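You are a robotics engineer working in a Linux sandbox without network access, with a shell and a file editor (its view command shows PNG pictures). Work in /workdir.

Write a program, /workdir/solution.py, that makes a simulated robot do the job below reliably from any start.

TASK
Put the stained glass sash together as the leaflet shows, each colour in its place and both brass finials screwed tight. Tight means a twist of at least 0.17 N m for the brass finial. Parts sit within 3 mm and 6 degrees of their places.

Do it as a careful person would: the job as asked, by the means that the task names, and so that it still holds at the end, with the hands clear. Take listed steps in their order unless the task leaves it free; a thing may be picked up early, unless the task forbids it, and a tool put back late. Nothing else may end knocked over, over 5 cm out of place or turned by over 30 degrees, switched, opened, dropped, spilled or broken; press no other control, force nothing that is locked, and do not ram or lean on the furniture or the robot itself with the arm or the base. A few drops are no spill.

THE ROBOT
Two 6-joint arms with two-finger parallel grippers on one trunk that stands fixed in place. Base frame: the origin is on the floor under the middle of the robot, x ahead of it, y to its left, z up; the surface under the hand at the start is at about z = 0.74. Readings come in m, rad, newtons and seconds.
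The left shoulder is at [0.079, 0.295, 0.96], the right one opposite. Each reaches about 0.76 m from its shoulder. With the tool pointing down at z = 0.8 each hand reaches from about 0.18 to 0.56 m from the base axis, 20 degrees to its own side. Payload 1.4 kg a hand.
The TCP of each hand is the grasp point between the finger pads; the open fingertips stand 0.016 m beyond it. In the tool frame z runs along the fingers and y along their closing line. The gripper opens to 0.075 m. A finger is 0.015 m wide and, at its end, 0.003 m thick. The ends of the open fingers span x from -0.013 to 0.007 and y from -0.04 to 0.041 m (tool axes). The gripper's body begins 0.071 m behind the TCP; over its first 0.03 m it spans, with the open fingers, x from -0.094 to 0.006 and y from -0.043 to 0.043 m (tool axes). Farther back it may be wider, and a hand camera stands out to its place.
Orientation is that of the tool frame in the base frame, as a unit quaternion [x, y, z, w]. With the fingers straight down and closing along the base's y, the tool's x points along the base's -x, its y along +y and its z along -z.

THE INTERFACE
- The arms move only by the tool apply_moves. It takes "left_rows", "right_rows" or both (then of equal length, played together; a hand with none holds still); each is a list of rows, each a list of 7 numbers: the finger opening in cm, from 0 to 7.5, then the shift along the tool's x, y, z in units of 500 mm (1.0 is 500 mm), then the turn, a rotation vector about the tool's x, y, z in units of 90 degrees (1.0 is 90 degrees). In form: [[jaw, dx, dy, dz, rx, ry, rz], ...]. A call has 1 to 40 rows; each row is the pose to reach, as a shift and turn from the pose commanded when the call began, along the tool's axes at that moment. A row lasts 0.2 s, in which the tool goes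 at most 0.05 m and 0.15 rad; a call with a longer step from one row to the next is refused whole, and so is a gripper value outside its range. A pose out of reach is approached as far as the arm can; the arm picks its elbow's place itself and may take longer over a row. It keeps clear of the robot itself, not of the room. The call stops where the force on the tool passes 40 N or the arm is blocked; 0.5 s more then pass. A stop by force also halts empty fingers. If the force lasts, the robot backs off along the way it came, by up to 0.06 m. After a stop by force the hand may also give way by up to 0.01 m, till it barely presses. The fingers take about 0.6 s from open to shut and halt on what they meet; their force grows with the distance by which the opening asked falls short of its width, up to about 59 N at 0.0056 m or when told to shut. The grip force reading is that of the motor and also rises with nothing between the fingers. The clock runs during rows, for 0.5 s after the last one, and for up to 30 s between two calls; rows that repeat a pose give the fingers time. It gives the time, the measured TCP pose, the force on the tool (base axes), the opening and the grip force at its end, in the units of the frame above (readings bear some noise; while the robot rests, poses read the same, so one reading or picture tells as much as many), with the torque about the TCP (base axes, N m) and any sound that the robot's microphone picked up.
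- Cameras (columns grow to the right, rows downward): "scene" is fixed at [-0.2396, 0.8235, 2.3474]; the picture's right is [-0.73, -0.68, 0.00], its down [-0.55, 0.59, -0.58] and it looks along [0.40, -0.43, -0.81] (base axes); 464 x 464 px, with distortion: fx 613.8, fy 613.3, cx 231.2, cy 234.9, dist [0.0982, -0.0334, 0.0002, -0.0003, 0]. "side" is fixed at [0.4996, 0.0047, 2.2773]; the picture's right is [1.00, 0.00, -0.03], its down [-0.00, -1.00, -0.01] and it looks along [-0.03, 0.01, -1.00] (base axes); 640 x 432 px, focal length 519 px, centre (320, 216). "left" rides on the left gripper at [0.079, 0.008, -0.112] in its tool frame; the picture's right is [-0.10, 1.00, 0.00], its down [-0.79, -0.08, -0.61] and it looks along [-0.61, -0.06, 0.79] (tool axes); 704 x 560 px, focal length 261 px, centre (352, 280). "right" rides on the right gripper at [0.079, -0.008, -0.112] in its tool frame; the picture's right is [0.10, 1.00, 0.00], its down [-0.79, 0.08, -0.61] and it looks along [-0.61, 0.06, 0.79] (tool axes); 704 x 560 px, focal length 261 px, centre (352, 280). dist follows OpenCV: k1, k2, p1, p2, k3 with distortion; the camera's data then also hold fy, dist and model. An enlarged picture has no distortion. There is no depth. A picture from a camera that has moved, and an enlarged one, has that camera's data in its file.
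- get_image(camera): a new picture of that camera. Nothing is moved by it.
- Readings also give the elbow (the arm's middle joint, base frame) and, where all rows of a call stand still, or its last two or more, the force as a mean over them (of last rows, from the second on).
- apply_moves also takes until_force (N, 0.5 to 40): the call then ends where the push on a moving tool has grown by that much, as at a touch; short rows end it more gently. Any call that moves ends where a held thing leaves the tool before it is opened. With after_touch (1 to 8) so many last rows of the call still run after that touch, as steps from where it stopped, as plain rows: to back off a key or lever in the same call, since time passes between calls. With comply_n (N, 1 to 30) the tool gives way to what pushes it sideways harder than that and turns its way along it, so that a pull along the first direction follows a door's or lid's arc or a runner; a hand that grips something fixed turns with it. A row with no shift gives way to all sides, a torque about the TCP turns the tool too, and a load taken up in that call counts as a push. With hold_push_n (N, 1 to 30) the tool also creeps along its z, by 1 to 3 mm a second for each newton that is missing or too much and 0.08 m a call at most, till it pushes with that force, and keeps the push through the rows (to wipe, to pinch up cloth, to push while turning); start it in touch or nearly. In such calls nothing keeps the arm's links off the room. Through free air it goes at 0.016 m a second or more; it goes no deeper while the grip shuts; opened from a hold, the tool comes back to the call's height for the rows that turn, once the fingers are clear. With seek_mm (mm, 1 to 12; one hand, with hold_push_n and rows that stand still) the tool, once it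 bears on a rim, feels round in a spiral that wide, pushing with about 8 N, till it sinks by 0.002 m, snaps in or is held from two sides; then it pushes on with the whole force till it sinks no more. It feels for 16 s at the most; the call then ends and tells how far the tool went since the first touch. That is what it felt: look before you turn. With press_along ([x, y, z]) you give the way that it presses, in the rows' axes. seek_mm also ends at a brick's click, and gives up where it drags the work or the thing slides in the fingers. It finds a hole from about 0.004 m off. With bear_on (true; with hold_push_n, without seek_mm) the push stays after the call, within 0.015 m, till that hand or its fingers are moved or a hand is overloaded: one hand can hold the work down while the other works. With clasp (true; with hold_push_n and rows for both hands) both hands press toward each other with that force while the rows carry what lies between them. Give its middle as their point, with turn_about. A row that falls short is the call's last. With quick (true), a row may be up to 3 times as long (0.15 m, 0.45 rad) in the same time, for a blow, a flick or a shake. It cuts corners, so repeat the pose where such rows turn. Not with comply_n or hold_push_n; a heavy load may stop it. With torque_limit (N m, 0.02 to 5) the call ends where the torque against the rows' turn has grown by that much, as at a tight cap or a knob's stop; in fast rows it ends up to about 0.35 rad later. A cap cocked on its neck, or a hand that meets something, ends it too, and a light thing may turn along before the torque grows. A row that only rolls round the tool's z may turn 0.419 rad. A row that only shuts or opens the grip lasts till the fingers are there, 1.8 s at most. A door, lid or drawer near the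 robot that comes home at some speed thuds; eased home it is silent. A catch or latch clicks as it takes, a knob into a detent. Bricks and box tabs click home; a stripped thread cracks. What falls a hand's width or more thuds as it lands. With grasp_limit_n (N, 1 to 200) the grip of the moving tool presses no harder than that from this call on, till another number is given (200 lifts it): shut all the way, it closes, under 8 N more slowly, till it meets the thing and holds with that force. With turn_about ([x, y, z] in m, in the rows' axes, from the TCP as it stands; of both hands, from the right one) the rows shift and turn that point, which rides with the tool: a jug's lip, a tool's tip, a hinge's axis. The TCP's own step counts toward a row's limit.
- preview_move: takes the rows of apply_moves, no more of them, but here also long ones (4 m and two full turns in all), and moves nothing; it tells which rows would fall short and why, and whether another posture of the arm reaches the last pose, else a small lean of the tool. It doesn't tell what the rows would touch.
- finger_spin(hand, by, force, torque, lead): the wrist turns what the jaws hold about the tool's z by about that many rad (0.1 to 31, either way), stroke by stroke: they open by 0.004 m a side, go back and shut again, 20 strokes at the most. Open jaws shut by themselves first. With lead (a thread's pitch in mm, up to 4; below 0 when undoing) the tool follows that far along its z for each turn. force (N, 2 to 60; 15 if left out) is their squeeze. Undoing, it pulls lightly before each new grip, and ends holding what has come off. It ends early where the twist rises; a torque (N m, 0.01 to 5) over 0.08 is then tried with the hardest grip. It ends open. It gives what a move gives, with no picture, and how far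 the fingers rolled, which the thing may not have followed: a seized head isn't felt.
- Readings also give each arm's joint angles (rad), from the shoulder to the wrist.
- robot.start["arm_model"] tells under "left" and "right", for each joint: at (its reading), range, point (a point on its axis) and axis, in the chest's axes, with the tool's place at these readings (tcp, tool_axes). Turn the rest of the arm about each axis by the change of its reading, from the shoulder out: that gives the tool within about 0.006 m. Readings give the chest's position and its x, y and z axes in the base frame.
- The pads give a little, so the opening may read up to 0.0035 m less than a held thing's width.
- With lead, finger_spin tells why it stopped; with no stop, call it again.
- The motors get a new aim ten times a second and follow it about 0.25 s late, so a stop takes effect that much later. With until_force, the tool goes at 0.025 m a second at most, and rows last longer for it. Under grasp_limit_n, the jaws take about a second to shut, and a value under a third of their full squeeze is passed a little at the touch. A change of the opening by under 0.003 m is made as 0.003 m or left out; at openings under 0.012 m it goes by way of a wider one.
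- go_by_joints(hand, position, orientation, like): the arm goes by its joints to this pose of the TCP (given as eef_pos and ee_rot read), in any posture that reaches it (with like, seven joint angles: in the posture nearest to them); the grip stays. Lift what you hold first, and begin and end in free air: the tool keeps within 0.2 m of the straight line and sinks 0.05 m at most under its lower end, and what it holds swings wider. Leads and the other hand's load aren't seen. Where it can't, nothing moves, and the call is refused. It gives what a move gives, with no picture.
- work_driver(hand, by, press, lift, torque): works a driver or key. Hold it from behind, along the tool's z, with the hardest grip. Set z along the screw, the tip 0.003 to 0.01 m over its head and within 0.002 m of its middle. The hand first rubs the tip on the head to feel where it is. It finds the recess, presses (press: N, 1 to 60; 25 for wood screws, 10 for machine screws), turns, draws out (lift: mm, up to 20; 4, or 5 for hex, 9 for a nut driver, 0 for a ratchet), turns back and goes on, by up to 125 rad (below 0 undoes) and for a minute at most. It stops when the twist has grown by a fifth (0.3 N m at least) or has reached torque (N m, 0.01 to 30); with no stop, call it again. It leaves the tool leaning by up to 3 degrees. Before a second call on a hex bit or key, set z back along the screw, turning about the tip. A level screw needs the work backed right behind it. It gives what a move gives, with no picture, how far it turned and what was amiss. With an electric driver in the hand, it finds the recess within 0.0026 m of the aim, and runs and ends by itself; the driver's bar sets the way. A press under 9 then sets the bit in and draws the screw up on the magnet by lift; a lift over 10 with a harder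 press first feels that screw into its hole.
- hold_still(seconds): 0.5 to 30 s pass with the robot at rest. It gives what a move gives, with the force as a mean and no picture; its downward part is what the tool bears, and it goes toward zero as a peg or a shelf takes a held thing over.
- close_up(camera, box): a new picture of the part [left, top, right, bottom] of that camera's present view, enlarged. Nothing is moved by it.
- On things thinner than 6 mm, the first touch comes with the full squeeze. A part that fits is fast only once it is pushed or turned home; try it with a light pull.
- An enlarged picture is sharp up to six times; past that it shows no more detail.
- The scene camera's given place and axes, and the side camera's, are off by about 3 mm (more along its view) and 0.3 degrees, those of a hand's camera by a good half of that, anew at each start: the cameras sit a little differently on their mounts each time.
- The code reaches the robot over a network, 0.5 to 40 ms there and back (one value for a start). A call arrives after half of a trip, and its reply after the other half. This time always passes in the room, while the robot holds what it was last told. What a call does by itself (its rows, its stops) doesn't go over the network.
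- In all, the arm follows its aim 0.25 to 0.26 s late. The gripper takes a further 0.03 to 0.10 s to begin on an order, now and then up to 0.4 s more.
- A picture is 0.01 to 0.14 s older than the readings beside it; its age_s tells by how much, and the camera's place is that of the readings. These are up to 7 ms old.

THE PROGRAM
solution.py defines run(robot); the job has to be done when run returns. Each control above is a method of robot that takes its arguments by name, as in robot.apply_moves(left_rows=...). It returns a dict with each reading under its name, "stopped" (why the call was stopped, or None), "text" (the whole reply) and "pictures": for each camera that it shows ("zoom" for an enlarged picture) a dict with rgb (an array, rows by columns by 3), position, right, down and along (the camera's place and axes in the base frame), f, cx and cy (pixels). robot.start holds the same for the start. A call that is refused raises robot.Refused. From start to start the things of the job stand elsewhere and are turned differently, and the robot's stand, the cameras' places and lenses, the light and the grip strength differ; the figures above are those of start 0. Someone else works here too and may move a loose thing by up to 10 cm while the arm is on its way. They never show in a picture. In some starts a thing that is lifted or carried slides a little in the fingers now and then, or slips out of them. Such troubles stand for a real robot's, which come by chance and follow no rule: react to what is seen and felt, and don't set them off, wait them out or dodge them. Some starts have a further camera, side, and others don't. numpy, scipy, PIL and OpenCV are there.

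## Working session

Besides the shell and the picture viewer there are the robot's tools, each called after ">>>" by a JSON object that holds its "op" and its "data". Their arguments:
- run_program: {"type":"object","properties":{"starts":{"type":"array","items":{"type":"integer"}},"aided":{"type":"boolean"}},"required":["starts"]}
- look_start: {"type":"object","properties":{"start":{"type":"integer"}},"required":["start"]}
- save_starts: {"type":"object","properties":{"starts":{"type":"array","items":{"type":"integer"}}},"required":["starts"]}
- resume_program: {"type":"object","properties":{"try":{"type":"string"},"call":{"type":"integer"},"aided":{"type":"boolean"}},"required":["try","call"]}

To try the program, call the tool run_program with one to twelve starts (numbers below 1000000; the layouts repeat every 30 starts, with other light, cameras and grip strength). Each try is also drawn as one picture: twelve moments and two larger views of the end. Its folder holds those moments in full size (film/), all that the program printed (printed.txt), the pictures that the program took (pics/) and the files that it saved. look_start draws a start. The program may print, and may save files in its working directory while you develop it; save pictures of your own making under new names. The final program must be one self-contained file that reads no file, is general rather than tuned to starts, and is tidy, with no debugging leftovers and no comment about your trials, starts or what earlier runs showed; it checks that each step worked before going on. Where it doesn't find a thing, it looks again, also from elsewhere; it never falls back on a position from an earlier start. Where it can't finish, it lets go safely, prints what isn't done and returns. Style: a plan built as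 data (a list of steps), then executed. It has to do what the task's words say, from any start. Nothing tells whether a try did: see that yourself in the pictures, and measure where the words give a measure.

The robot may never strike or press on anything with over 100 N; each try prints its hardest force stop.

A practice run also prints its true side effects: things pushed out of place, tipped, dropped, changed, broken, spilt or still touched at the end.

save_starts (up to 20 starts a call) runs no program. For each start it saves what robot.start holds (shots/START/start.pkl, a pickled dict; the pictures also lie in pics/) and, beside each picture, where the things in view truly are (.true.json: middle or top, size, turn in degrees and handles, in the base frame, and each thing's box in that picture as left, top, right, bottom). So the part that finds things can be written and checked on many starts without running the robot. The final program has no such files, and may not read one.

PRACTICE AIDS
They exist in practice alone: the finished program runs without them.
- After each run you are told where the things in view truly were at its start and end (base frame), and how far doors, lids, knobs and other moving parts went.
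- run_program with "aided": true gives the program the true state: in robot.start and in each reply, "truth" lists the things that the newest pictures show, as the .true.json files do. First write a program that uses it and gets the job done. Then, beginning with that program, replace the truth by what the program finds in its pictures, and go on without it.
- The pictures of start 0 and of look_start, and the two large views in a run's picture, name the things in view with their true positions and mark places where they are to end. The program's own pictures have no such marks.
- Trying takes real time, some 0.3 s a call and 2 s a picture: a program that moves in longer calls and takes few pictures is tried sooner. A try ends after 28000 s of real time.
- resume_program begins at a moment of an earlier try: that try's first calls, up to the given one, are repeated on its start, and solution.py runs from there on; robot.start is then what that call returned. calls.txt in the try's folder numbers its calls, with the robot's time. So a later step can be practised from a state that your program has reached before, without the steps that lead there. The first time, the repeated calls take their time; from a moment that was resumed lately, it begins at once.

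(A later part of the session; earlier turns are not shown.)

```bash
cd /workdir && cat src/c_model.py src/d_arm.py
```

```text
# ---------------------------------------------------------------------------------------------------------------------
# The model: bodies whose poses hang on each other, and the filter that holds the corrections to these poses.

class Filter:
    def __init__(self):
        self.mean, self.covariance = np.zeros(0), np.zeros((0, 0))

    def extend(self, sigma):
        """Adds unknowns with these standard deviations and gives their places."""
        size, more = len(self.mean), len(sigma)
        self.mean, self.covariance = np.pad(self.mean, (0, more)), np.pad(self.covariance, (0, more))
        self.fade(slice(size, size + more), 0, np.diag(np.square(sigma)))
        return slice(size, size + more)

    def fade(self, places, keep, noise):
        """Keeps that share of some unknowns, and adds noise to them."""
        self.mean[places] *= keep
        self.covariance[places] *= keep
        self.covariance[:, places] *= keep
        self.covariance[places, places] += noise


def doubt(shifts, turns):
    """The standard deviations of a twist, from mm and degrees."""
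    return np.r_[np.broadcast_to(shifts, 3) * MM, np.broadcast_to(turns, 3) * DEG]


class Body:
    """A part or a camera. Its pose is held relative to what carries it: the table (None), another body or a hand."""

    def __init__(self, filter_, kind, carrier, local, sigma):
        self.filter, self.kind, self.shape = filter_, kind, SHAPES.get(kind)
        self.carrier, self.local, self.places = carrier, local, filter_.extend(sigma)

    def __str__(self):
        return self.kind

    def relative(self):
        return self.local @ as_pose(self.filter.mean[self.places])

    def pose(self):
        return self.carrier.pose() @ self.relative() if self.carrier else self.relative()

    def centre(self):
        return apply(self.pose(), [self.shape.centre])[0]

    def jacobian(self):
        """The twist of the body for a change of each unknown."""
        J = self.carrier.jacobian() if self.carrier else np.zeros((6, len(self.filter.mean)))
        J[:, self.places] += adjoint(self.pose())
        return J

    def put(self, carrier, local, sigma):
        """Starts afresh from a new pose."""
        self.carrier, self.local = carrier, local
        self.filter.fade(self.places, 0, np.diag(np.square(sigma)))

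    def loosen(self, sigma, pivot=None):
        """Allows that the body has moved, by a twist about its centre or about a pose given in its axes."""
        self.local, self.filter.mean[self.places] = self.relative(), 0
        spread = adjoint(shift(self.shape.centre) if pivot is None else pivot) * sigma
        self.filter.fade(self.places, 1, spread @ spread.T)

    def rides_on(self, other):
        return self is other or isinstance(self.carrier, Body) and self.carrier.rides_on(other)


def table_doubt(T, slide, yaw):
    """The doubt, in its own axes, of a body that rests on the table."""
    vertical = np.abs(T[2, :3]) > 0.7
    return doubt(np.where(vertical, 0.2, slide), np.where(vertical, yaw, 0.1))


# ---------------------------------------------------------------------------------------------------------------------
# Seeing: the edges of the bodies are looked for near where the model has them, from coarse to fine.

SEEN_WELL, SEEN_AT_ALL, FINEST = 0.3, 0.18, 0.8


class View:
    def __init__(self, picture, camera):
        self.camera, self.f, self.rgb = camera, picture["f"], np.ascontiguousarray(picture["rgb"])
        self.middle, self.size = np.array([picture["cx"], picture["cy"]]) - 0.5, np.array(self.rgb.shape[1::-1])

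    def project(self, points):
        """Pixels and depths of points of the room."""
        local = apply(inverse(self.camera.pose()), points)
        return local[..., :2] / np.maximum(local[..., 2:], 1e-3) * self.f + self.middle, local[..., 2]

    def shows(self, pixels, depths):
        return (depths > 0.03) & np.all((pixels > 4) & (pixels < self.size - 5), axis=-1)

    def rays(self, pixels):
        return np.column_stack([(pixels - self.middle) / self.f, np.ones(len(pixels))]) @ self.camera.pose()[:3, :3].T


def camera_pose(picture):
    return pose(picture["position"], Rotation.from_matrix(np.column_stack([picture[k] for k in ("right", "down", "along")])))


def ball_hits(origin, rays, balls):
    """Where each ray first meets one of the balls, as a multiple of the ray."""
    centres, length = balls[:, :3] - origin, np.linalg.norm(rays, axis=1, keepdims=True)
    ahead = rays @ centres.T / length
    inside = balls[:, 3] ** 2 - np.sum(centres ** 2, axis=1) + ahead ** 2
    return np.where((inside > 0) & (ahead > 0), ahead - np.sqrt(np.abs(inside)), np.inf).min(axis=1) / length[:, 0]


class Outline:
    """The edges of one body that one view should show, and the changes of colour found across them."""

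    def __init__(self, view, body, scene, plain):
        self.view, self.body = view, body
        shape, T, C = body.shape, body.pose(), view.camera.pose()
        points = apply(T, shape.points)
        pixels, depths = view.project(points)
        sight = shape.points - apply(inverse(T), [C[:3, 3]])
        front1, front2 = (np.sum(normals * sight, axis=1) < 0 for normals in (shape.normals1, shape.normals2))
        chosen = np.flatnonzero(view.shows(pixels, depths) & np.where(shape.rounded, front1 != front2, front1 | front2))
        if len(chosen):
            pitch = shape.spacing * view.f / np.median(depths[chosen])
            chosen = chosen[::max(1, int(4 / pitch), len(chosen) // 900)]
        rays = points[chosen] - C[:3, 3]
        chosen = chosen[scene.cast(view.camera, rays)[0] > 1 - 0.7 * MM / np.linalg.norm(rays, axis=1)]
        tangents = view.project(points[chosen] + 0.1 * MM * shape.tangents[chosen] @ T[:3, :3].T)[0] - pixels[chosen]
        usable = np.linalg.norm(tangents, axis=1) * depths[chosen] / view.f > 0.03 * MM
        normals = unit(tangents) @ [[0, 1], [-1, 0]]
        before, after = (scene.cast(view.camera, view.rays(pixels[chosen] + s * normals))[1] for s in (-2, 2))
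        change = COLOURS[after] - COLOURS[before]
        change -= change.mean(axis=1, keepdims=True)
        signed = (np.linalg.norm(change, axis=1) > 35) & (before != UNKNOWN) & (after != UNKNOWN) & (shape.materials[chosen] < STEEL)
        hole = shape.materials[chosen] == HOLE
        inward = view.project(points[chosen] + 0.1 * MM * shape.normals2[chosen] @ T[:3, :3].T)[0] - pixels[chosen]
        change[hole] = np.sign(np.sum(inward * normals, axis=1))[hole, None] * (COLOURS[HOLE] - COLOURS[WOOD])
        signed |= hole
        usable &= signed | plain
        chosen, self.normals, self.change, self.signed = (a[usable] for a in (chosen, normals, unit(change), signed))
        self.pixels, self.scale = pixels[chosen], view.f / depths[chosen]
        self.edges = np.unique(shape.edge_numbers[chosen], return_inverse=True)[1]
        slope = -np.sum(self.normals * (self.pixels - view.middle), axis=1) / view.f
        push = np.column_stack([self.normals, slope]) * self.scale[:, None] @ C[:3, :3].T @ T[:3, :3]
        self.rows = np.hstack([push, np.cross(shape.points[chosen], push)])
        self.jacobian = adjoint(inverse(T)) @ (body.jacobian() - view.camera.jacobian())

    def spread(self):
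        """By how many pixels the edges may lie off."""
        covariance = self.jacobian @ self.body.filter.covariance @ self.jacobian.T
        return np.sqrt(np.percentile(np.sum(self.rows @ covariance * self.rows, axis=1), 80))

    def probe(self, sigma):
        """Finds the three strongest changes of colour across each edge point."""
        steps = np.arange(-int(2 * sigma) - 4, int(2 * sigma) + 5)
        profile = 0.0
        for aside in (-2, 0, 2):
            at = (self.pixels + aside * self.normals @ [[0, 1], [-1, 0]])[:, None] + steps[:, None] * self.normals[:, None]
            profile += cv2.remap(self.view.rgb, at.astype(np.float32), None, cv2.INTER_LINEAR, None, cv2.BORDER_REPLICATE) / 3
        slope = profile[:, 2:] - profile[:, :-2]
        score = np.where(self.signed[:, None], np.einsum("nsc,nc->ns", slope, self.change), np.linalg.norm(slope, axis=2) / 2)
        a, b, c = score[:, :-2], score[:, 1:-1], score[:, 2:]
        offsets = steps[2:-2] + np.clip((a - c) / np.minimum(a - 2 * b + c, -1e-6) / 2, -0.5, 0.5)
        strengths = np.where((b > a) & (b >= c) & (b > 3), b * b / (b * b + 144), 0)
        best = np.argsort(-strengths, axis=1)[:, :3]
        self.offsets, self.strengths = np.take_along_axis(offsets, best, 1), np.take_along_axis(strengths, best, 1)
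        self.sigma = sigma

    def evidence(self, twist):
        """What the edges near a twist of the body say of it, as information matrix and vector; each edge may be biased."""
        likely = self.strengths * np.exp(-((self.offsets - (self.rows @ twist)[:, None]) / self.sigma) ** 2 / 2)
        total = likely.sum(axis=1)
        offsets, self.weights = np.sum(likely * self.offsets, axis=1) / (total + 1e-9), total / (total + 0.3)
        weights = self.weights / self.sigma ** 2 / 2
        table = np.column_stack([self.rows, offsets])
        sums = np.stack([np.bincount(self.edges, weights * column) for column in table.T], axis=1)
        bias = (self.body.shape.doubt * self.scale.mean()) ** 2 + (0.3 * self.sigma) ** 2
        joint = table.T * weights @ table - sums.T / (np.bincount(self.edges, weights) + 1 / bias) @ sums
        return joint[:6, :6], joint[:6, 6]

    def support(self):
        """The share of the edges that were found, counting mainly those between different colours."""
        return np.average(self.weights, weights=np.where(self.signed, 1, 0.2))


def fit(scene, views, bodies):
    """Corrects the model by the edges of these bodies in these views; tells for each body in sight how well it fits."""
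    state, prior = scene.filter, scene.filter.mean.copy()
    sigmas = {}
    for view, body in itertools.product(views, bodies):
        outline = Outline(view, body, scene, True)
        if len(outline.rows) >= 12:
            sigmas[view, body] = np.clip(1.3 * outline.spread(), 2 * FINEST, 30)
    supports = {}
    while sigmas:
        outlines = [Outline(view, body, scene, sigma < 4) for (view, body), sigma in sigmas.items()]
        outlines = [outline for outline in outlines if len(outline.rows) >= 8]
        for outline in outlines:
            outline.probe(sigmas[outline.view, outline.body])
        last = max(sigmas.values()) <= FINEST
        twists = [np.zeros(6)] * len(outlines)
        start = state.mean.copy()
        for round_ in range(6):
            found = [outline.evidence(twist) for outline, twist in zip(outlines, twists)]
            if last and round_ == 4:
                for outline in outlines:
                    supports[outline.body] = max(supports.get(outline.body, 0), outline.support())
                found = [pair for pair, outline in zip(found, outlines) if outline.support() > SEEN_AT_ALL]
                outlines = [outline for outline in outlines if outline.support() > SEEN_AT_ALL]
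            if not outlines:
                state.mean, gain = prior.copy(), None
                break
            H = np.vstack([outline.jacobian for outline in outlines])
            A, b = block_diag(*[matrix for matrix, _ in found]), np.concatenate([vector for _, vector in found])
            HP = H @ state.covariance
            gain = np.linalg.solve(np.eye(len(b)) + HP @ H.T @ A, HP).T
            state.mean = prior + gain @ (b - A @ H @ (prior - start))
            twists = (H @ (state.mean - start)).reshape(-1, 6)
        if last:
            if gain is not None:
                covariance = state.covariance - gain @ A @ HP
                state.covariance = (covariance + covariance.T) / 2
            break
        sigmas = {pair: max(FINEST, 0.5 * sigma) for pair, sigma in sigmas.items()}
    return supports


# ---------------------------------------------------------------------------------------------------------------------
# An arm. Its true pose differs from the readings by joint offsets, sag and play, all of which the filter learns, and its
# joints trail their aim by their friction, which each move allows for.

FRICTION = np.array([3.5, 11, 8, 6.5, 7.5, 7]) / 1000
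SMALLEST_STEP = np.array([0.4, 4, 3, 3, 4, 4]) / 1000
PLAY = np.array([2.4, 0, 0, 0, 1.3, 1]) / 1000
SAG = np.array([0, 1.5, 2, 10, 10, 10]) / 1000
ARM_DOUBT = np.r_[[0.03] * 6, SAG * 0.6, PLAY * 0.5, [8 * MM, 3 * MM, 3 * MM], doubt(3, 0.5)]
DRIFT_DOUBT = doubt(1, 0.2)
JOINT_MARGIN = np.array([0.05, 0.05, 0.32, 0.03, 0.3, 0.05])
STIFFNESS = np.array([80, 80, 80, 40, 12, 12])
OPEN = 0.075


class Arm:
    def __init__(self, robot, filter_, hand):
        self.robot, self.filter, self.hand, self.remembered, self.burden = robot, filter_, hand, {}, []
        self.places, self.drift = filter_.extend(ARM_DOUBT), filter_.extend(DRIFT_DOUBT)
        self.q, self.slack = np.delete(robot.start[hand + "_joint angles"], 2), np.zeros(6)
        self.read(robot.start)
        self.aim, self.jaw, self.lags, self.astray = self.q, self.width, np.array([-FRICTION, FRICTION]), True
        mount = inverse(chain(hand, self.q)[6]) @ camera_pose(robot.start["pictures"][hand])
        self.camera = Body(filter_, hand, self, mount, doubt(1.3, 0.2))

    def __str__(self):
        return self.hand + " hand"

    def read(self, reply):
        """Takes the joint angles from a reply, refined by the tool's position, which is given more finely."""
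        q = np.delete(reply[self.hand + "_joint angles"], 2)
        links = chain(self.hand, q)
        J = (adjoint(shift(-links[6, :3, 3])) @ joint_twists(self.hand, links))[:3]
        q += J.T @ np.linalg.solve(J @ J.T + 0.02 * np.eye(3), reply[self.hand + "_eef_pos"] - links[6, :3, 3])
        keep = np.exp(-np.linalg.norm(q - self.q) / 0.4)
        self.filter.fade(self.drift, keep, (1 - keep ** 2) * np.diag(DRIFT_DOUBT ** 2))
        self.slack = np.clip(self.slack + (q - self.q) / np.maximum(PLAY, 1e-6), -1, 1)
        self.q, self.width, self.reply = q, reply[self.hand + "_grip_width"], reply

    def errors(self, q):
        """What has to be added to read joint angles, and the errors of the base's and of the tool's pose."""
        offset, sag, play, base, tool = np.split(self.filter.mean[self.places], [6, 12, 18, 21])
        joints = offset + (SAG + sag) * gravity_load(self.hand, chain(self.hand, q), ARM_MASSES + self.burden) - (PLAY + play) * self.slack
        return joints, shift(base), as_pose(tool + self.filter.mean[self.drift])

    def links(self, q):
        joints, base, tool = self.errors(q)
        links = base @ chain(self.hand, q + joints)
        links[..., 6, :, :] = links[..., 6, :, :] @ tool
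        return links

    def present(self):
        """The true poses of the links as the arm stands."""
        key = self.q.tobytes() + self.filter.mean[self.places.start:self.drift.stop].tobytes()
        if key not in self.remembered:
            self.remembered = {key: self.links(self.q)}
        return self.remembered[key]

    def pose(self):
        return self.present()[6]

    def jacobian(self):
        tool, joints = adjoint(self.pose()), joint_twists(self.hand, self.present())
        J = np.zeros((6, len(self.filter.mean)))
        load = gravity_load(self.hand, self.present(), ARM_MASSES + self.burden)
        J[:, self.places] = np.hstack([joints, joints * load, -joints * self.slack, np.eye(6, 3), tool])
        J[:, self.drift] = tool
        return J

    def solve(self, T, margin=1.0):
        """The read joint angles at which the tool truly is at T; NaN where the arm can't get there."""
        _, base, tool = self.errors(self.q)
        q = joints_for(self.hand, inverse(base) @ T @ inverse(tool))
        reached = ~np.isnan(q).any(axis=-1)
        q[reached] -= self.errors(q[reached])[0]
        inside = np.all((q > JOINT_LOW + margin * JOINT_MARGIN) & (q < JOINT_HIGH - margin * JOINT_MARGIN), axis=-1)
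        return np.where(inside[..., None], q, np.nan)

    def balls(self, q=None):
        """The balls that make up the arm as it stands, or in another posture."""
        hand, links = hand_balls(self.width), self.present() if q is None else self.links(q)
        return np.vstack([np.column_stack([apply(links[6], hand[:, :3]), hand[:, 3]]), np.column_stack(arm_balls(links))])

    def send(self, aims, **options):
        """Moves the aim through these joint angles, a row for each."""
        for first in range(0, len(aims), 24):
            part = aims[first:first + 24]
            steps = inverse(chain(self.hand, self.aim)[6]) @ chain(self.hand, part)[:, 6]
            rows = [[100 * self.jaw, *(as_twist(step) / np.repeat([0.5, np.pi / 2], 3)).tolist()] for step in steps]
            self.read(self.robot.apply_moves(**{self.hand + "_rows": rows}, **options))
            self.aim = part[-1]
            if self.reply["stopped"]:
                self.aim, self.astray = self.q, True
                raise Trouble(f"the {self} was stopped: {self.reply['stopped']}")

    def resume(self):
        """After a stop the aim isn't known exactly; a move by the joints, in free air, sets it anew."""
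        T = chain(self.hand, self.q)[6]
        self.aim = self.q
        self.read(self.robot.go_by_joints(hand=self.hand, position=T[:3, 3].tolist(), like=np.insert(self.q, 2, 0).tolist(),
                                          orientation=Rotation.from_matrix(T[:3, :3]).as_quat().tolist()))
        self.astray = False

    def follow(self, path, pace, learn=True):
        """Goes along a path of joint angles from where the arm is, by about pace a row at the most."""
        path = np.vstack([self.q, path])
        tools = chain(self.hand, path)[:, 6]
        shifts = np.linalg.norm(np.diff(tools[:, :3, 3], axis=0), axis=1)
        effort = np.r_[0, np.cumsum(np.maximum(shifts, 0.3 * np.linalg.norm(np.diff(path, axis=0), axis=1)) + 1e-9)]
        count = int(np.ceil(effort[-1] / pace)) + 2 * (effort[-1] > 2 * pace)
        speeds = np.minimum(1, np.minimum(np.arange(count) + 1, count - np.arange(count)) / 2.5)
        stations = np.column_stack([np.interp(np.cumsum(speeds) / speeds.sum() * effort[-1], effort, joint) for joint in path.T])
        droop = gravity_load(self.hand, chain(self.hand, stations), self.burden) / STIFFNESS
        start, lag, aims = self.q, self.aim - self.q + droop[0], stations - droop
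        for aim, step in zip(aims, np.diff(stations, axis=0, prepend=[start])):
            lag = np.clip(lag + 8 * step, *self.lags)
            aim += lag
        self.send(np.clip(aims, JOINT_LOW + 0.005, JOINT_HIGH - 0.005))
        if learn:
            way = stations[-1] - stations[max(0, count - 4)] if count > 3 else stations[-1] - start
            asked = np.array([way < -SMALLEST_STEP, way > SMALLEST_STEP])
            self.lags += asked * 0.4 * np.clip(self.aim - self.q + droop[-1] - self.lags, -FRICTION, FRICTION)
            self.lags = self.lags.mean(axis=0) + np.outer([-1, 1], np.maximum(np.diff(self.lags, axis=0)[0] / 2, 0.5 * FRICTION))

    def glide(self, T, pace=0.012, learn=True):
        """Goes in a straight line."""
        path = self.solve(between(self.pose(), T, 12), margin=0.2)
        if np.isnan(path[-1]).any():
            raise Trouble(f"the {self} can't reach that far")
        self.follow(path[~np.isnan(path).any(axis=1)], pace, learn)

    def steer(self, T, point=(0, 0, 0), yaw_weight=0.04, pace=0.004, learn=True):
        """Takes a short step to T. Joints that would have too little to do stay; the others keep the point over its place."""
        here, there = apply(self.pose(), [point])[0], apply(T, [point])[0]
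        weights = np.array([1, 1, 0.15, 0.04, 0.04, yaw_weight])
        error = weights * np.r_[there - here, as_twist(T @ inverse(self.pose()))[3:]]
        J = weights[:, None] * (adjoint(shift(-here)) @ joint_twists(self.hand, self.present()))
        free = np.ones(6, bool)
        for _ in range(3):
            step = np.linalg.solve((J * free).T @ (J * free) + 1e-5 * np.eye(6), (J * free).T @ error)
            free &= np.abs(step) > SMALLEST_STEP
        if free.any():
            self.follow([self.q + free * (step + PLAY * (np.sign(step) - self.slack))], pace, learn)

    def miss(self, T, point=(0, 0, 0)):
        """The way that a point of the tool still has to go."""
        return apply(T, [point])[0] - apply(self.pose(), [point])[0]

    def grip(self, opening, force=200):
        self.jaw = min(opening, OPEN)
        self.send(self.aim[None], grasp_limit_n=force)
```

```bash
cd /workdir && cat src/e_scene.py src/g_grasps.py src/h_hands.py
```

```text
# ---------------------------------------------------------------------------------------------------------------------
# The scene: what stands where, what a ray meets, and how far a hand stays from it all.

FAR = 0.03
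ROBOT_BODY = Solids([grid((-0.25, 0.187), (-0.415, 0.415), (0, 0.925)), grid((-0.2, 0.03), span(0.16), (0.9, 2)),
                     *[grid(span(0.12, 0.06), span(0.12, 0.3 * side), (0.9, 1.02)) for side in SIDE.values()]])


class Scene:
    def __init__(self, robot):
        self.filter, self.bodies, self.table = Filter(), [], None
        self.arms = [Arm(robot, self.filter, hand) for hand in SIDE]

    def add(self, kind, carrier, local, sigma):
        self.bodies.append(Body(self.filter, kind, carrier, local, sigma))
        return self.bodies[-1]

    def all(self, kind):
        return [body for body in self.bodies if body.kind == kind]

    def other(self, arm):
        return self.arms[arm is self.arms[0]]

    def held(self, arm):
        return next((body for body in self.bodies if body.carrier is arm), None)

    def poses(self, without=()):
        """Where the bodies stand, leaving out some of them with all that they carry."""
        return {body: body.pose() for body in self.bodies if not any(body.rides_on(other) for other in without)}

    def inside_table(self, points):
        """How far within the table's rim points lie."""
        if self.table is None:
            return np.ones(points.shape[:-1])
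        return -(points[..., :2] @ self.table[:, :2].T + self.table[:, 2]).max(axis=-1)

    def cast(self, camera, rays):
        """How far each ray from a camera gets, as a multiple of the ray, and the material that it meets."""
        origin = camera.pose()[:3, 3]
        nearest = (TABLE_Z - 2 * MM - origin[2]) / np.minimum(rays[:, 2], -1e-6)
        material = np.where(self.inside_table(origin + nearest[:, None] * rays) > 0, TABLE, UNKNOWN)
        if not len(rays):
            return nearest, material
        for body, T in self.poses().items():
            ball = np.r_[apply(T, [body.shape.centre])[0], body.shape.radius]
            near = np.flatnonzero((ball_hits(origin, rays, ball[None]) < nearest) | (np.linalg.norm(ball[:3] - origin) < ball[3]))
            if len(near):
                t = body.shape.hits(apply(inverse(T), [origin])[0], rays[near] @ T[:3, :3])
                material[near[t < nearest[near]]] = body.shape.material
                nearest[near] = np.minimum(nearest[near], t)
        for arm in self.arms:
            balls = arm.balls()
            balls[:, 3] += 1.5 * MM if arm.camera is camera else 6 * MM
            t = ball_hits(origin, rays, balls[np.linalg.norm(balls[:, :3] - origin, axis=1) > balls[:, 3] + 0.02])
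            material[t < nearest] = UNKNOWN
            nearest = np.minimum(nearest, t)
        return nearest, material


def gaps(points, radii, standing):
    """For each set of balls (sets x balls x 3), the least gap to the standing bodies; FAR at the most."""
    least = np.full(len(points), FAR)
    radii = np.broadcast_to(radii, points.shape[:2])
    low = np.nonzero(points[..., 2] - radii < max([apply(T, b.shape.box)[:, 2].max() for b, T in standing.items()], default=0) + FAR)
    sets, points, radii = low[0], points[low], radii[low]
    for body, T in standing.items():
        box = apply(T, body.shape.box)
        near = np.flatnonzero(np.abs(points[:, 1] - box[:, 1].mean()) < np.ptp(box[:, 1]) / 2 + radii + FAR)
        near = near[np.all(np.abs(points[near] - box.mean(axis=0)) < np.ptp(box, axis=0) / 2 + radii[near, None] + FAR, axis=1)]
        if len(near):
            np.minimum.at(least, sets[near], body.shape.rough.distance(apply(inverse(T), points[near])) - radii[near])
    return least


def hand_gaps(arm, q, opening, standing, table_allowance=0.0):
    """For each posture, the least gap between the arm and the bodies, the table or the robot's own body."""
    links, hand = arm.links(q), hand_balls(opening)
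    centres, radii = arm_balls(links)
    points, radii = np.concatenate([apply(links[:, 6], hand[:, :3]), centres], axis=1), np.r_[hand[:, 3], radii]
    coarse = np.flatnonzero((hand[:, 3] > 8 * MM) | (hand[:, 2] > 0.012))
    own = ROBOT_BODY.distance(points[:, coarse].reshape(-1, 3)).reshape(len(q), -1) - radii[coarse]
    table = points[..., 2] - radii - TABLE_Z + table_allowance
    return np.min([gaps(points, radii, standing), own.min(axis=1), table.min(axis=1)], axis=0)


def arm_gaps(arm, q, balls, load=np.zeros((0, 3))):
    """For each posture, the least gap between the arm with its load and the balls of the other arm."""
    links, hand = arm.links(q), np.vstack([hand_balls(OPEN), np.pad(load[::6], ((0, 0), (0, 1)), constant_values=0.02)])
    hand, balls = hand[hand[:, 3] > 6.5 * MM][::2], balls[balls[:, 3] > 6.5 * MM]
    centres, radii = arm_balls(links)
    points, radii = np.concatenate([apply(links[:, 6], hand[:, :3]), centres], axis=1), np.r_[hand[:, 3], radii]
    nearest = (cdist(points.reshape(-1, 3), balls[:, :3]) - balls[:, 3]).min(axis=1)
    return (nearest.reshape(len(q), -1) - radii).min(axis=1)


def load_points(scene, body):
    """Points on a body and on all that it carries, in its own axes."""
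    back = inverse(body.pose())
    return np.vstack([apply(back @ other.pose(), other.shape.skin) for other in scene.bodies if other.rides_on(body)])


def way_out(tools):
    """The direction in which a hand leaves a grasp: between straight up and straight back."""
    return unit(Z - tools[..., :3, 2])


def find_path(scene, arm, goal, margin=0.02):
    """A path of joint angles to the goal that keeps a margin from everything, or as much of it as its ends do."""
    held, balls = scene.held(arm), scene.other(arm).balls()
    standing = scene.poses([held] if held else [])
    load = apply(held.relative(), load_points(scene, held)) if held else np.zeros((0, 3))

    def room(q):
        least = np.minimum(hand_gaps(arm, q, arm.width, standing), arm_gaps(arm, q, balls, load) - 0.02)
        if held:
            points = apply(arm.links(q)[:, 6], load)
            own = ROBOT_BODY.distance(points.reshape(-1, 3)).reshape(len(q), -1).min(axis=1)
            least = np.min([least, gaps(points, 0, standing), own, points[..., 2].min(axis=1) - TABLE_Z], axis=0)
        return least

    def line(a, b):
        return np.linspace(a, b, int(np.abs(b - a) @ [25, 25, 20, 15, 15, 10]) + 2)[1:]

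    def is_free(q):
        needed = np.min([room_there + 0.06 * np.linalg.norm(q - end, axis=1) for end, room_there in ends], axis=0)
        return room(q) > np.minimum(margin, needed)

    nodes = np.array([arm.q, goal])
    ends = list(zip(nodes, room(nodes) - 2 * MM))
    checked, random = {}, np.random.default_rng(0)
    tools = arm.links(nodes)[:, 6]
    escapes = [arm.solve(shift(length * way) @ tools) for length in (0.03, 0.06, 0.12) for way in (Z, way_out(tools))]
    escapes = np.vstack(escapes + [nodes - lift * np.eye(6)[1] for lift in (0.1, 0.2, 0.4)])
    escapes = escapes[~np.isnan(escapes).any(axis=1)]
    nodes = np.vstack([nodes, escapes[is_free(escapes)]])
    for spread in (0, 0.15, 0.3, 0.5, 0.7):
        samples = arm.q + np.clip(random.uniform(-0.4, 1.4, (60, 1)), 0, 1) * (goal - arm.q)
        samples += spread * (random.normal(size=(60, 6)) * [0.7, 0.7, 0.7, 0.7, 0.5, 0.7] - [0, 0.7, 0.3, 0, 0, 0])
        samples = np.clip(samples, JOINT_LOW + JOINT_MARGIN, JOINT_HIGH - JOINT_MARGIN)
        if spread:
            nodes = np.vstack([nodes, samples[is_free(samples)]])
        lengths = cdist(nodes, nodes) + 0.1
        for _ in range(60):
            for pair, free in checked.items():
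                lengths[pair] = lengths[pair[::-1]] = lengths[pair] if free else 0
            before = dijkstra(lengths, indices=1, return_predecessors=True)[1]
            if before[0] < 0:
                break
            route = [0]
            while route[-1] != 1:
                route.append(before[route[-1]])
            for pair in zip(route, route[1:]):
                if pair not in checked:
                    checked[pair] = is_free(line(*nodes[list(pair)])).all()
                if not checked[pair]:
                    break
            else:
                return np.vstack([line(nodes[a], nodes[b]) for a, b in zip(route, route[1:])])
    raise Trouble(f"the {arm} finds no free way")


# ---------------------------------------------------------------------------------------------------------------------
# Grasps: poses of the tool in a part's axes. A rough grasp isn't square to the part; it serves only to fetch it nearer.

Grasps = namedtuple("Grasps", "poses widths openings costs rough")
FINGERTIP, PADS = np.array([1.5, 0, 16]) * MM, np.zeros(3)
FINIAL_LYING = shift([-9 * MM, 0, 12 * MM]) @ turn(Y, np.pi / 2)
MASSES = {"frame": 0.38, "rack": 0.1, "head rail": 0.11, "upright": 0.04, "finial": 0.07, "cross bar": 0.01, "pane": 0.05}


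def grasp_family(width, points, tilts, yaws=(0, 180), leans=(0,), best_tilt=0, by=FINGERTIP, cost=0.0, rough_opening=None,
                 axes=np.eye(4)):
    """Grasps that bring the tool's point 'by' to one of the points (mm); a tilt turns the fingers away from the camera."""
    angles = grid(yaws, tilts, leans)
    point, (yaw, tilt, lean) = np.repeat(points, len(angles), axis=0), np.tile(angles.T, len(points))
    poses = shift(point * MM) @ turn(Z, yaw * DEG) @ turn(X, lean * DEG) @ turn(Y, np.pi - tilt * DEG) @ shift(-by)
    each = np.ones(len(poses))
    return Grasps(inverse(axes) @ poses, width * MM * each, (rough_opening or width + 16) * MM * each,
                  cost + ((tilt - best_tilt) / 45) ** 2 + (lean / 12) ** 2, each * bool(rough_opening) > 0)


def joined(*families):
    return Grasps(*map(np.concatenate, zip(*families)))


def chosen(grasps, which):
    return Grasps(*(field[which] for field in grasps))


def askew(angle):
    return angle, -angle, 180 + angle, 180 - angle


def make_grasps():
    stiles, shaft, tilts = grid((-134.5, 134.5), [0], (70, 105, 140)), grid([0], [0], (110, 125, 138)), np.arange(-30, 51, 5)
    pane = grasp_family(4, grid(np.arange(-24, 25, 4), [0], [54]), np.arange(-15, 31, 5), best_tilt=10)
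    return {
        "upright": joined(grasp_family(24, shaft, np.arange(-55, 56, 10), best_tilt=25, by=PADS),
                          grasp_family(20, shaft, np.arange(-55, 56, 10), (90, 270), best_tilt=25, by=PADS, cost=0.1)),
        "cross bar": joined(grasp_family(20, grid(np.arange(-18, 19, 6), [0], [7.5]), tilts, best_tilt=10),
                            grasp_family(20, [[0, 0, 7.5]], tilts[2::2], leans=(-17, -9, 9, 17), cost=1, rough_opening=33),
                            grasp_family(20, [[0, 0, 7.5]], tilts[6::2], askew(20), (-9, 0, 9), cost=2, rough_opening=46),
                            grasp_family(20, [[0, 0, 7]], tilts[6::2], askew(40), cost=4, rough_opening=66)),
        "head rail": grasp_family(30, grid(np.arange(-90, 91, 15), [0], [6]), np.arange(-20, 41, 10)),
        "finial": grasp_family(24, [[0, 0, 4]], [0], np.arange(0, 360, 15)),
        "lying finial": joined(*[grasp_family(24, [[-1.5, 0, 15]], tilts, yaws, by=FINGERTIP / 2, axes=FINIAL_LYING, **options)
                                 for yaws, options in (((0, 180), {}), (askew(15), dict(cost=1, rough_opening=44)),
                                                       (askew(30), dict(cost=2, rough_opening=46)))],
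                               grasp_family(32, [[7, 0, 15]], tilts, (90, 270) + askew(75), by=FINGERTIP / 2, axes=FINIAL_LYING,
                                            cost=3, rough_opening=52)),
        "frame": joined(grasp_family(40, grid(np.arange(-30, 31, 15), [0], [13]), np.arange(-10, 31, 10)),
                        grasp_family(27, stiles, np.arange(-10, 71, 10), (90, 270), best_tilt=30, by=PADS, cost=0.5),
                        grasp_family(24, stiles, np.arange(0, 71, 10), best_tilt=30, by=PADS, cost=3)),
        "rack": grasp_family(19.8, grid((-20, 0, 20), (-RACK_PITCH, 0, RACK_PITCH), [11]), np.arange(-20, 31, 10),
                             leans=(-8, -4, 0, 4, 8)),
        **{name + " pane": pane for name in GLASS}}


GRASPS = make_grasps()


def is_lying(T):
    return T[2, 2] < 0.7


def grasps_of(body, T):
    return GRASPS["lying finial" if body.kind == "finial" and is_lying(T) else body.kind]


def posture_costs(q):
    """Grows near the ends of the joints; infinite for postures out of reach."""
    tight = np.maximum(0, [0.75 - q[..., 2], 4 * (q[..., 3] - 1.42), np.abs(q[..., 5]) - 1.75])
    return np.nan_to_num(2 * tight.sum(axis=0), nan=np.inf, posinf=np.inf)


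def reach_costs(arm, T, grasps, standing, lift):
    """For each grasp, the cost of taking or leaving a body at T and of lifting it from there; infinite where that fails."""
    tools = T @ grasps.poses
    out = way_out(tools)
    q = arm.solve(shift(np.array([0 * out, 0.02 * out, 0.045 * out, 0 * out + lift * Z])) @ tools)
    costs = posture_costs(q).max(axis=0)
    for opening in np.unique(grasps.openings):
        k = np.flatnonzero(np.isfinite(costs) & (grasps.openings == opening))
        for posture in q:
            k = k[np.isfinite(costs[k])]
            if len(k):
                gap = hand_gaps(arm, posture[k], opening, standing, table_allowance=2 * MM)
                costs[k] += np.where(gap > 2.5 * MM, 100 * np.maximum(0, 6 * MM - gap), np.inf)
    return costs


# ---------------------------------------------------------------------------------------------------------------------
# Looking and moving about.

REST = np.array([-0.6, -0.1, 1.3, 1.45, np.pi / 2, 0])


class Hands:
    def __init__(self, robot):
        self.robot, self.scene = robot, Scene(robot)
        self.arms = self.scene.arms

    def picture(self, camera, points=None, border=0.02):
        """A view from a camera, enlarged to the points and a border round them."""
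        whole = View(self.robot.start["pictures"][camera.kind], camera)
        if points is not None:
            pixels, depths = whole.project(points)
            reach = border * whole.f / max(depths.min(), 0.05)
            low, high = pixels.min(axis=0) - reach, pixels.max(axis=0) + reach
            size = whole.size * np.clip(np.max((high - low) / whole.size), 1 / 6, 1)
            corner = np.clip((low + high - size) / 2, 0, whole.size - size)
        if points is None or size[0] > 0.8 * whole.size[0] and camera.carrier:
            reply, name = self.robot.get_image(camera=camera.kind), camera.kind
        else:
            reply, name = self.robot.close_up(camera=camera.kind, box=np.r_[corner, corner + size].astype(int).tolist()), "zoom"
        return View(reply["pictures"][name], camera)

    def travel(self, arm, goal):
        """Goes to a posture through free air; the other arm makes way if it has to."""
        other = self.scene.other(arm)
        if arm.astray:
            arm.resume()
        if arm_gaps(arm, goal[None], other.balls())[0] < 0.035 and not self.scene.held(other):
            other.follow(find_path(self.scene, other, REST), 0.035)
        arm.follow(find_path(self.scene, arm, goal), 0.025 if self.scene.held(arm) else 0.035)

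    def watch(self, arm, target, busy=None, distances=(0.2, 0.26, 0.33), avoid=()):
        """Brings a hand's camera to where it sees the target, clear of the other arm in its busy postures."""
        scene, other = self.scene, self.scene.other(arm)
        heading, dip, distance, roll = grid(np.arange(0, 360, 20) * DEG, np.array([20, 35, 50, 70]) * DEG, distances, (-0.9, 0, 0.9)).T
        eyes = shift(target) @ turn(Z, heading) @ turn(Y, np.pi / 2 + dip) @ shift(-distance[:, None] * Z)
        q = arm.solve(eyes @ turn(Z, roll) @ turn(Y, 14 * DEG) @ shift(-arm.camera.local[:3, 3]), margin=2)
        cost = 6 * distance + 0.25 * np.linalg.norm(q - arm.q, axis=1)
        for direction in avoid:
            cost += 2 * (eyes[:, :3, 2] @ direction) ** 2
        balls = np.vstack([other.balls(posture) for posture in ([other.q] if busy is None else busy)])
        standing = scene.poses()
        for k in np.argsort(cost)[:np.isfinite(cost).sum()]:
            if hand_gaps(arm, q[k][None], OPEN, standing)[0] > 0.025 and arm_gaps(arm, q[k][None], balls)[0] > 0.05:
                self.travel(arm, q[k])
                return True
        return False
```

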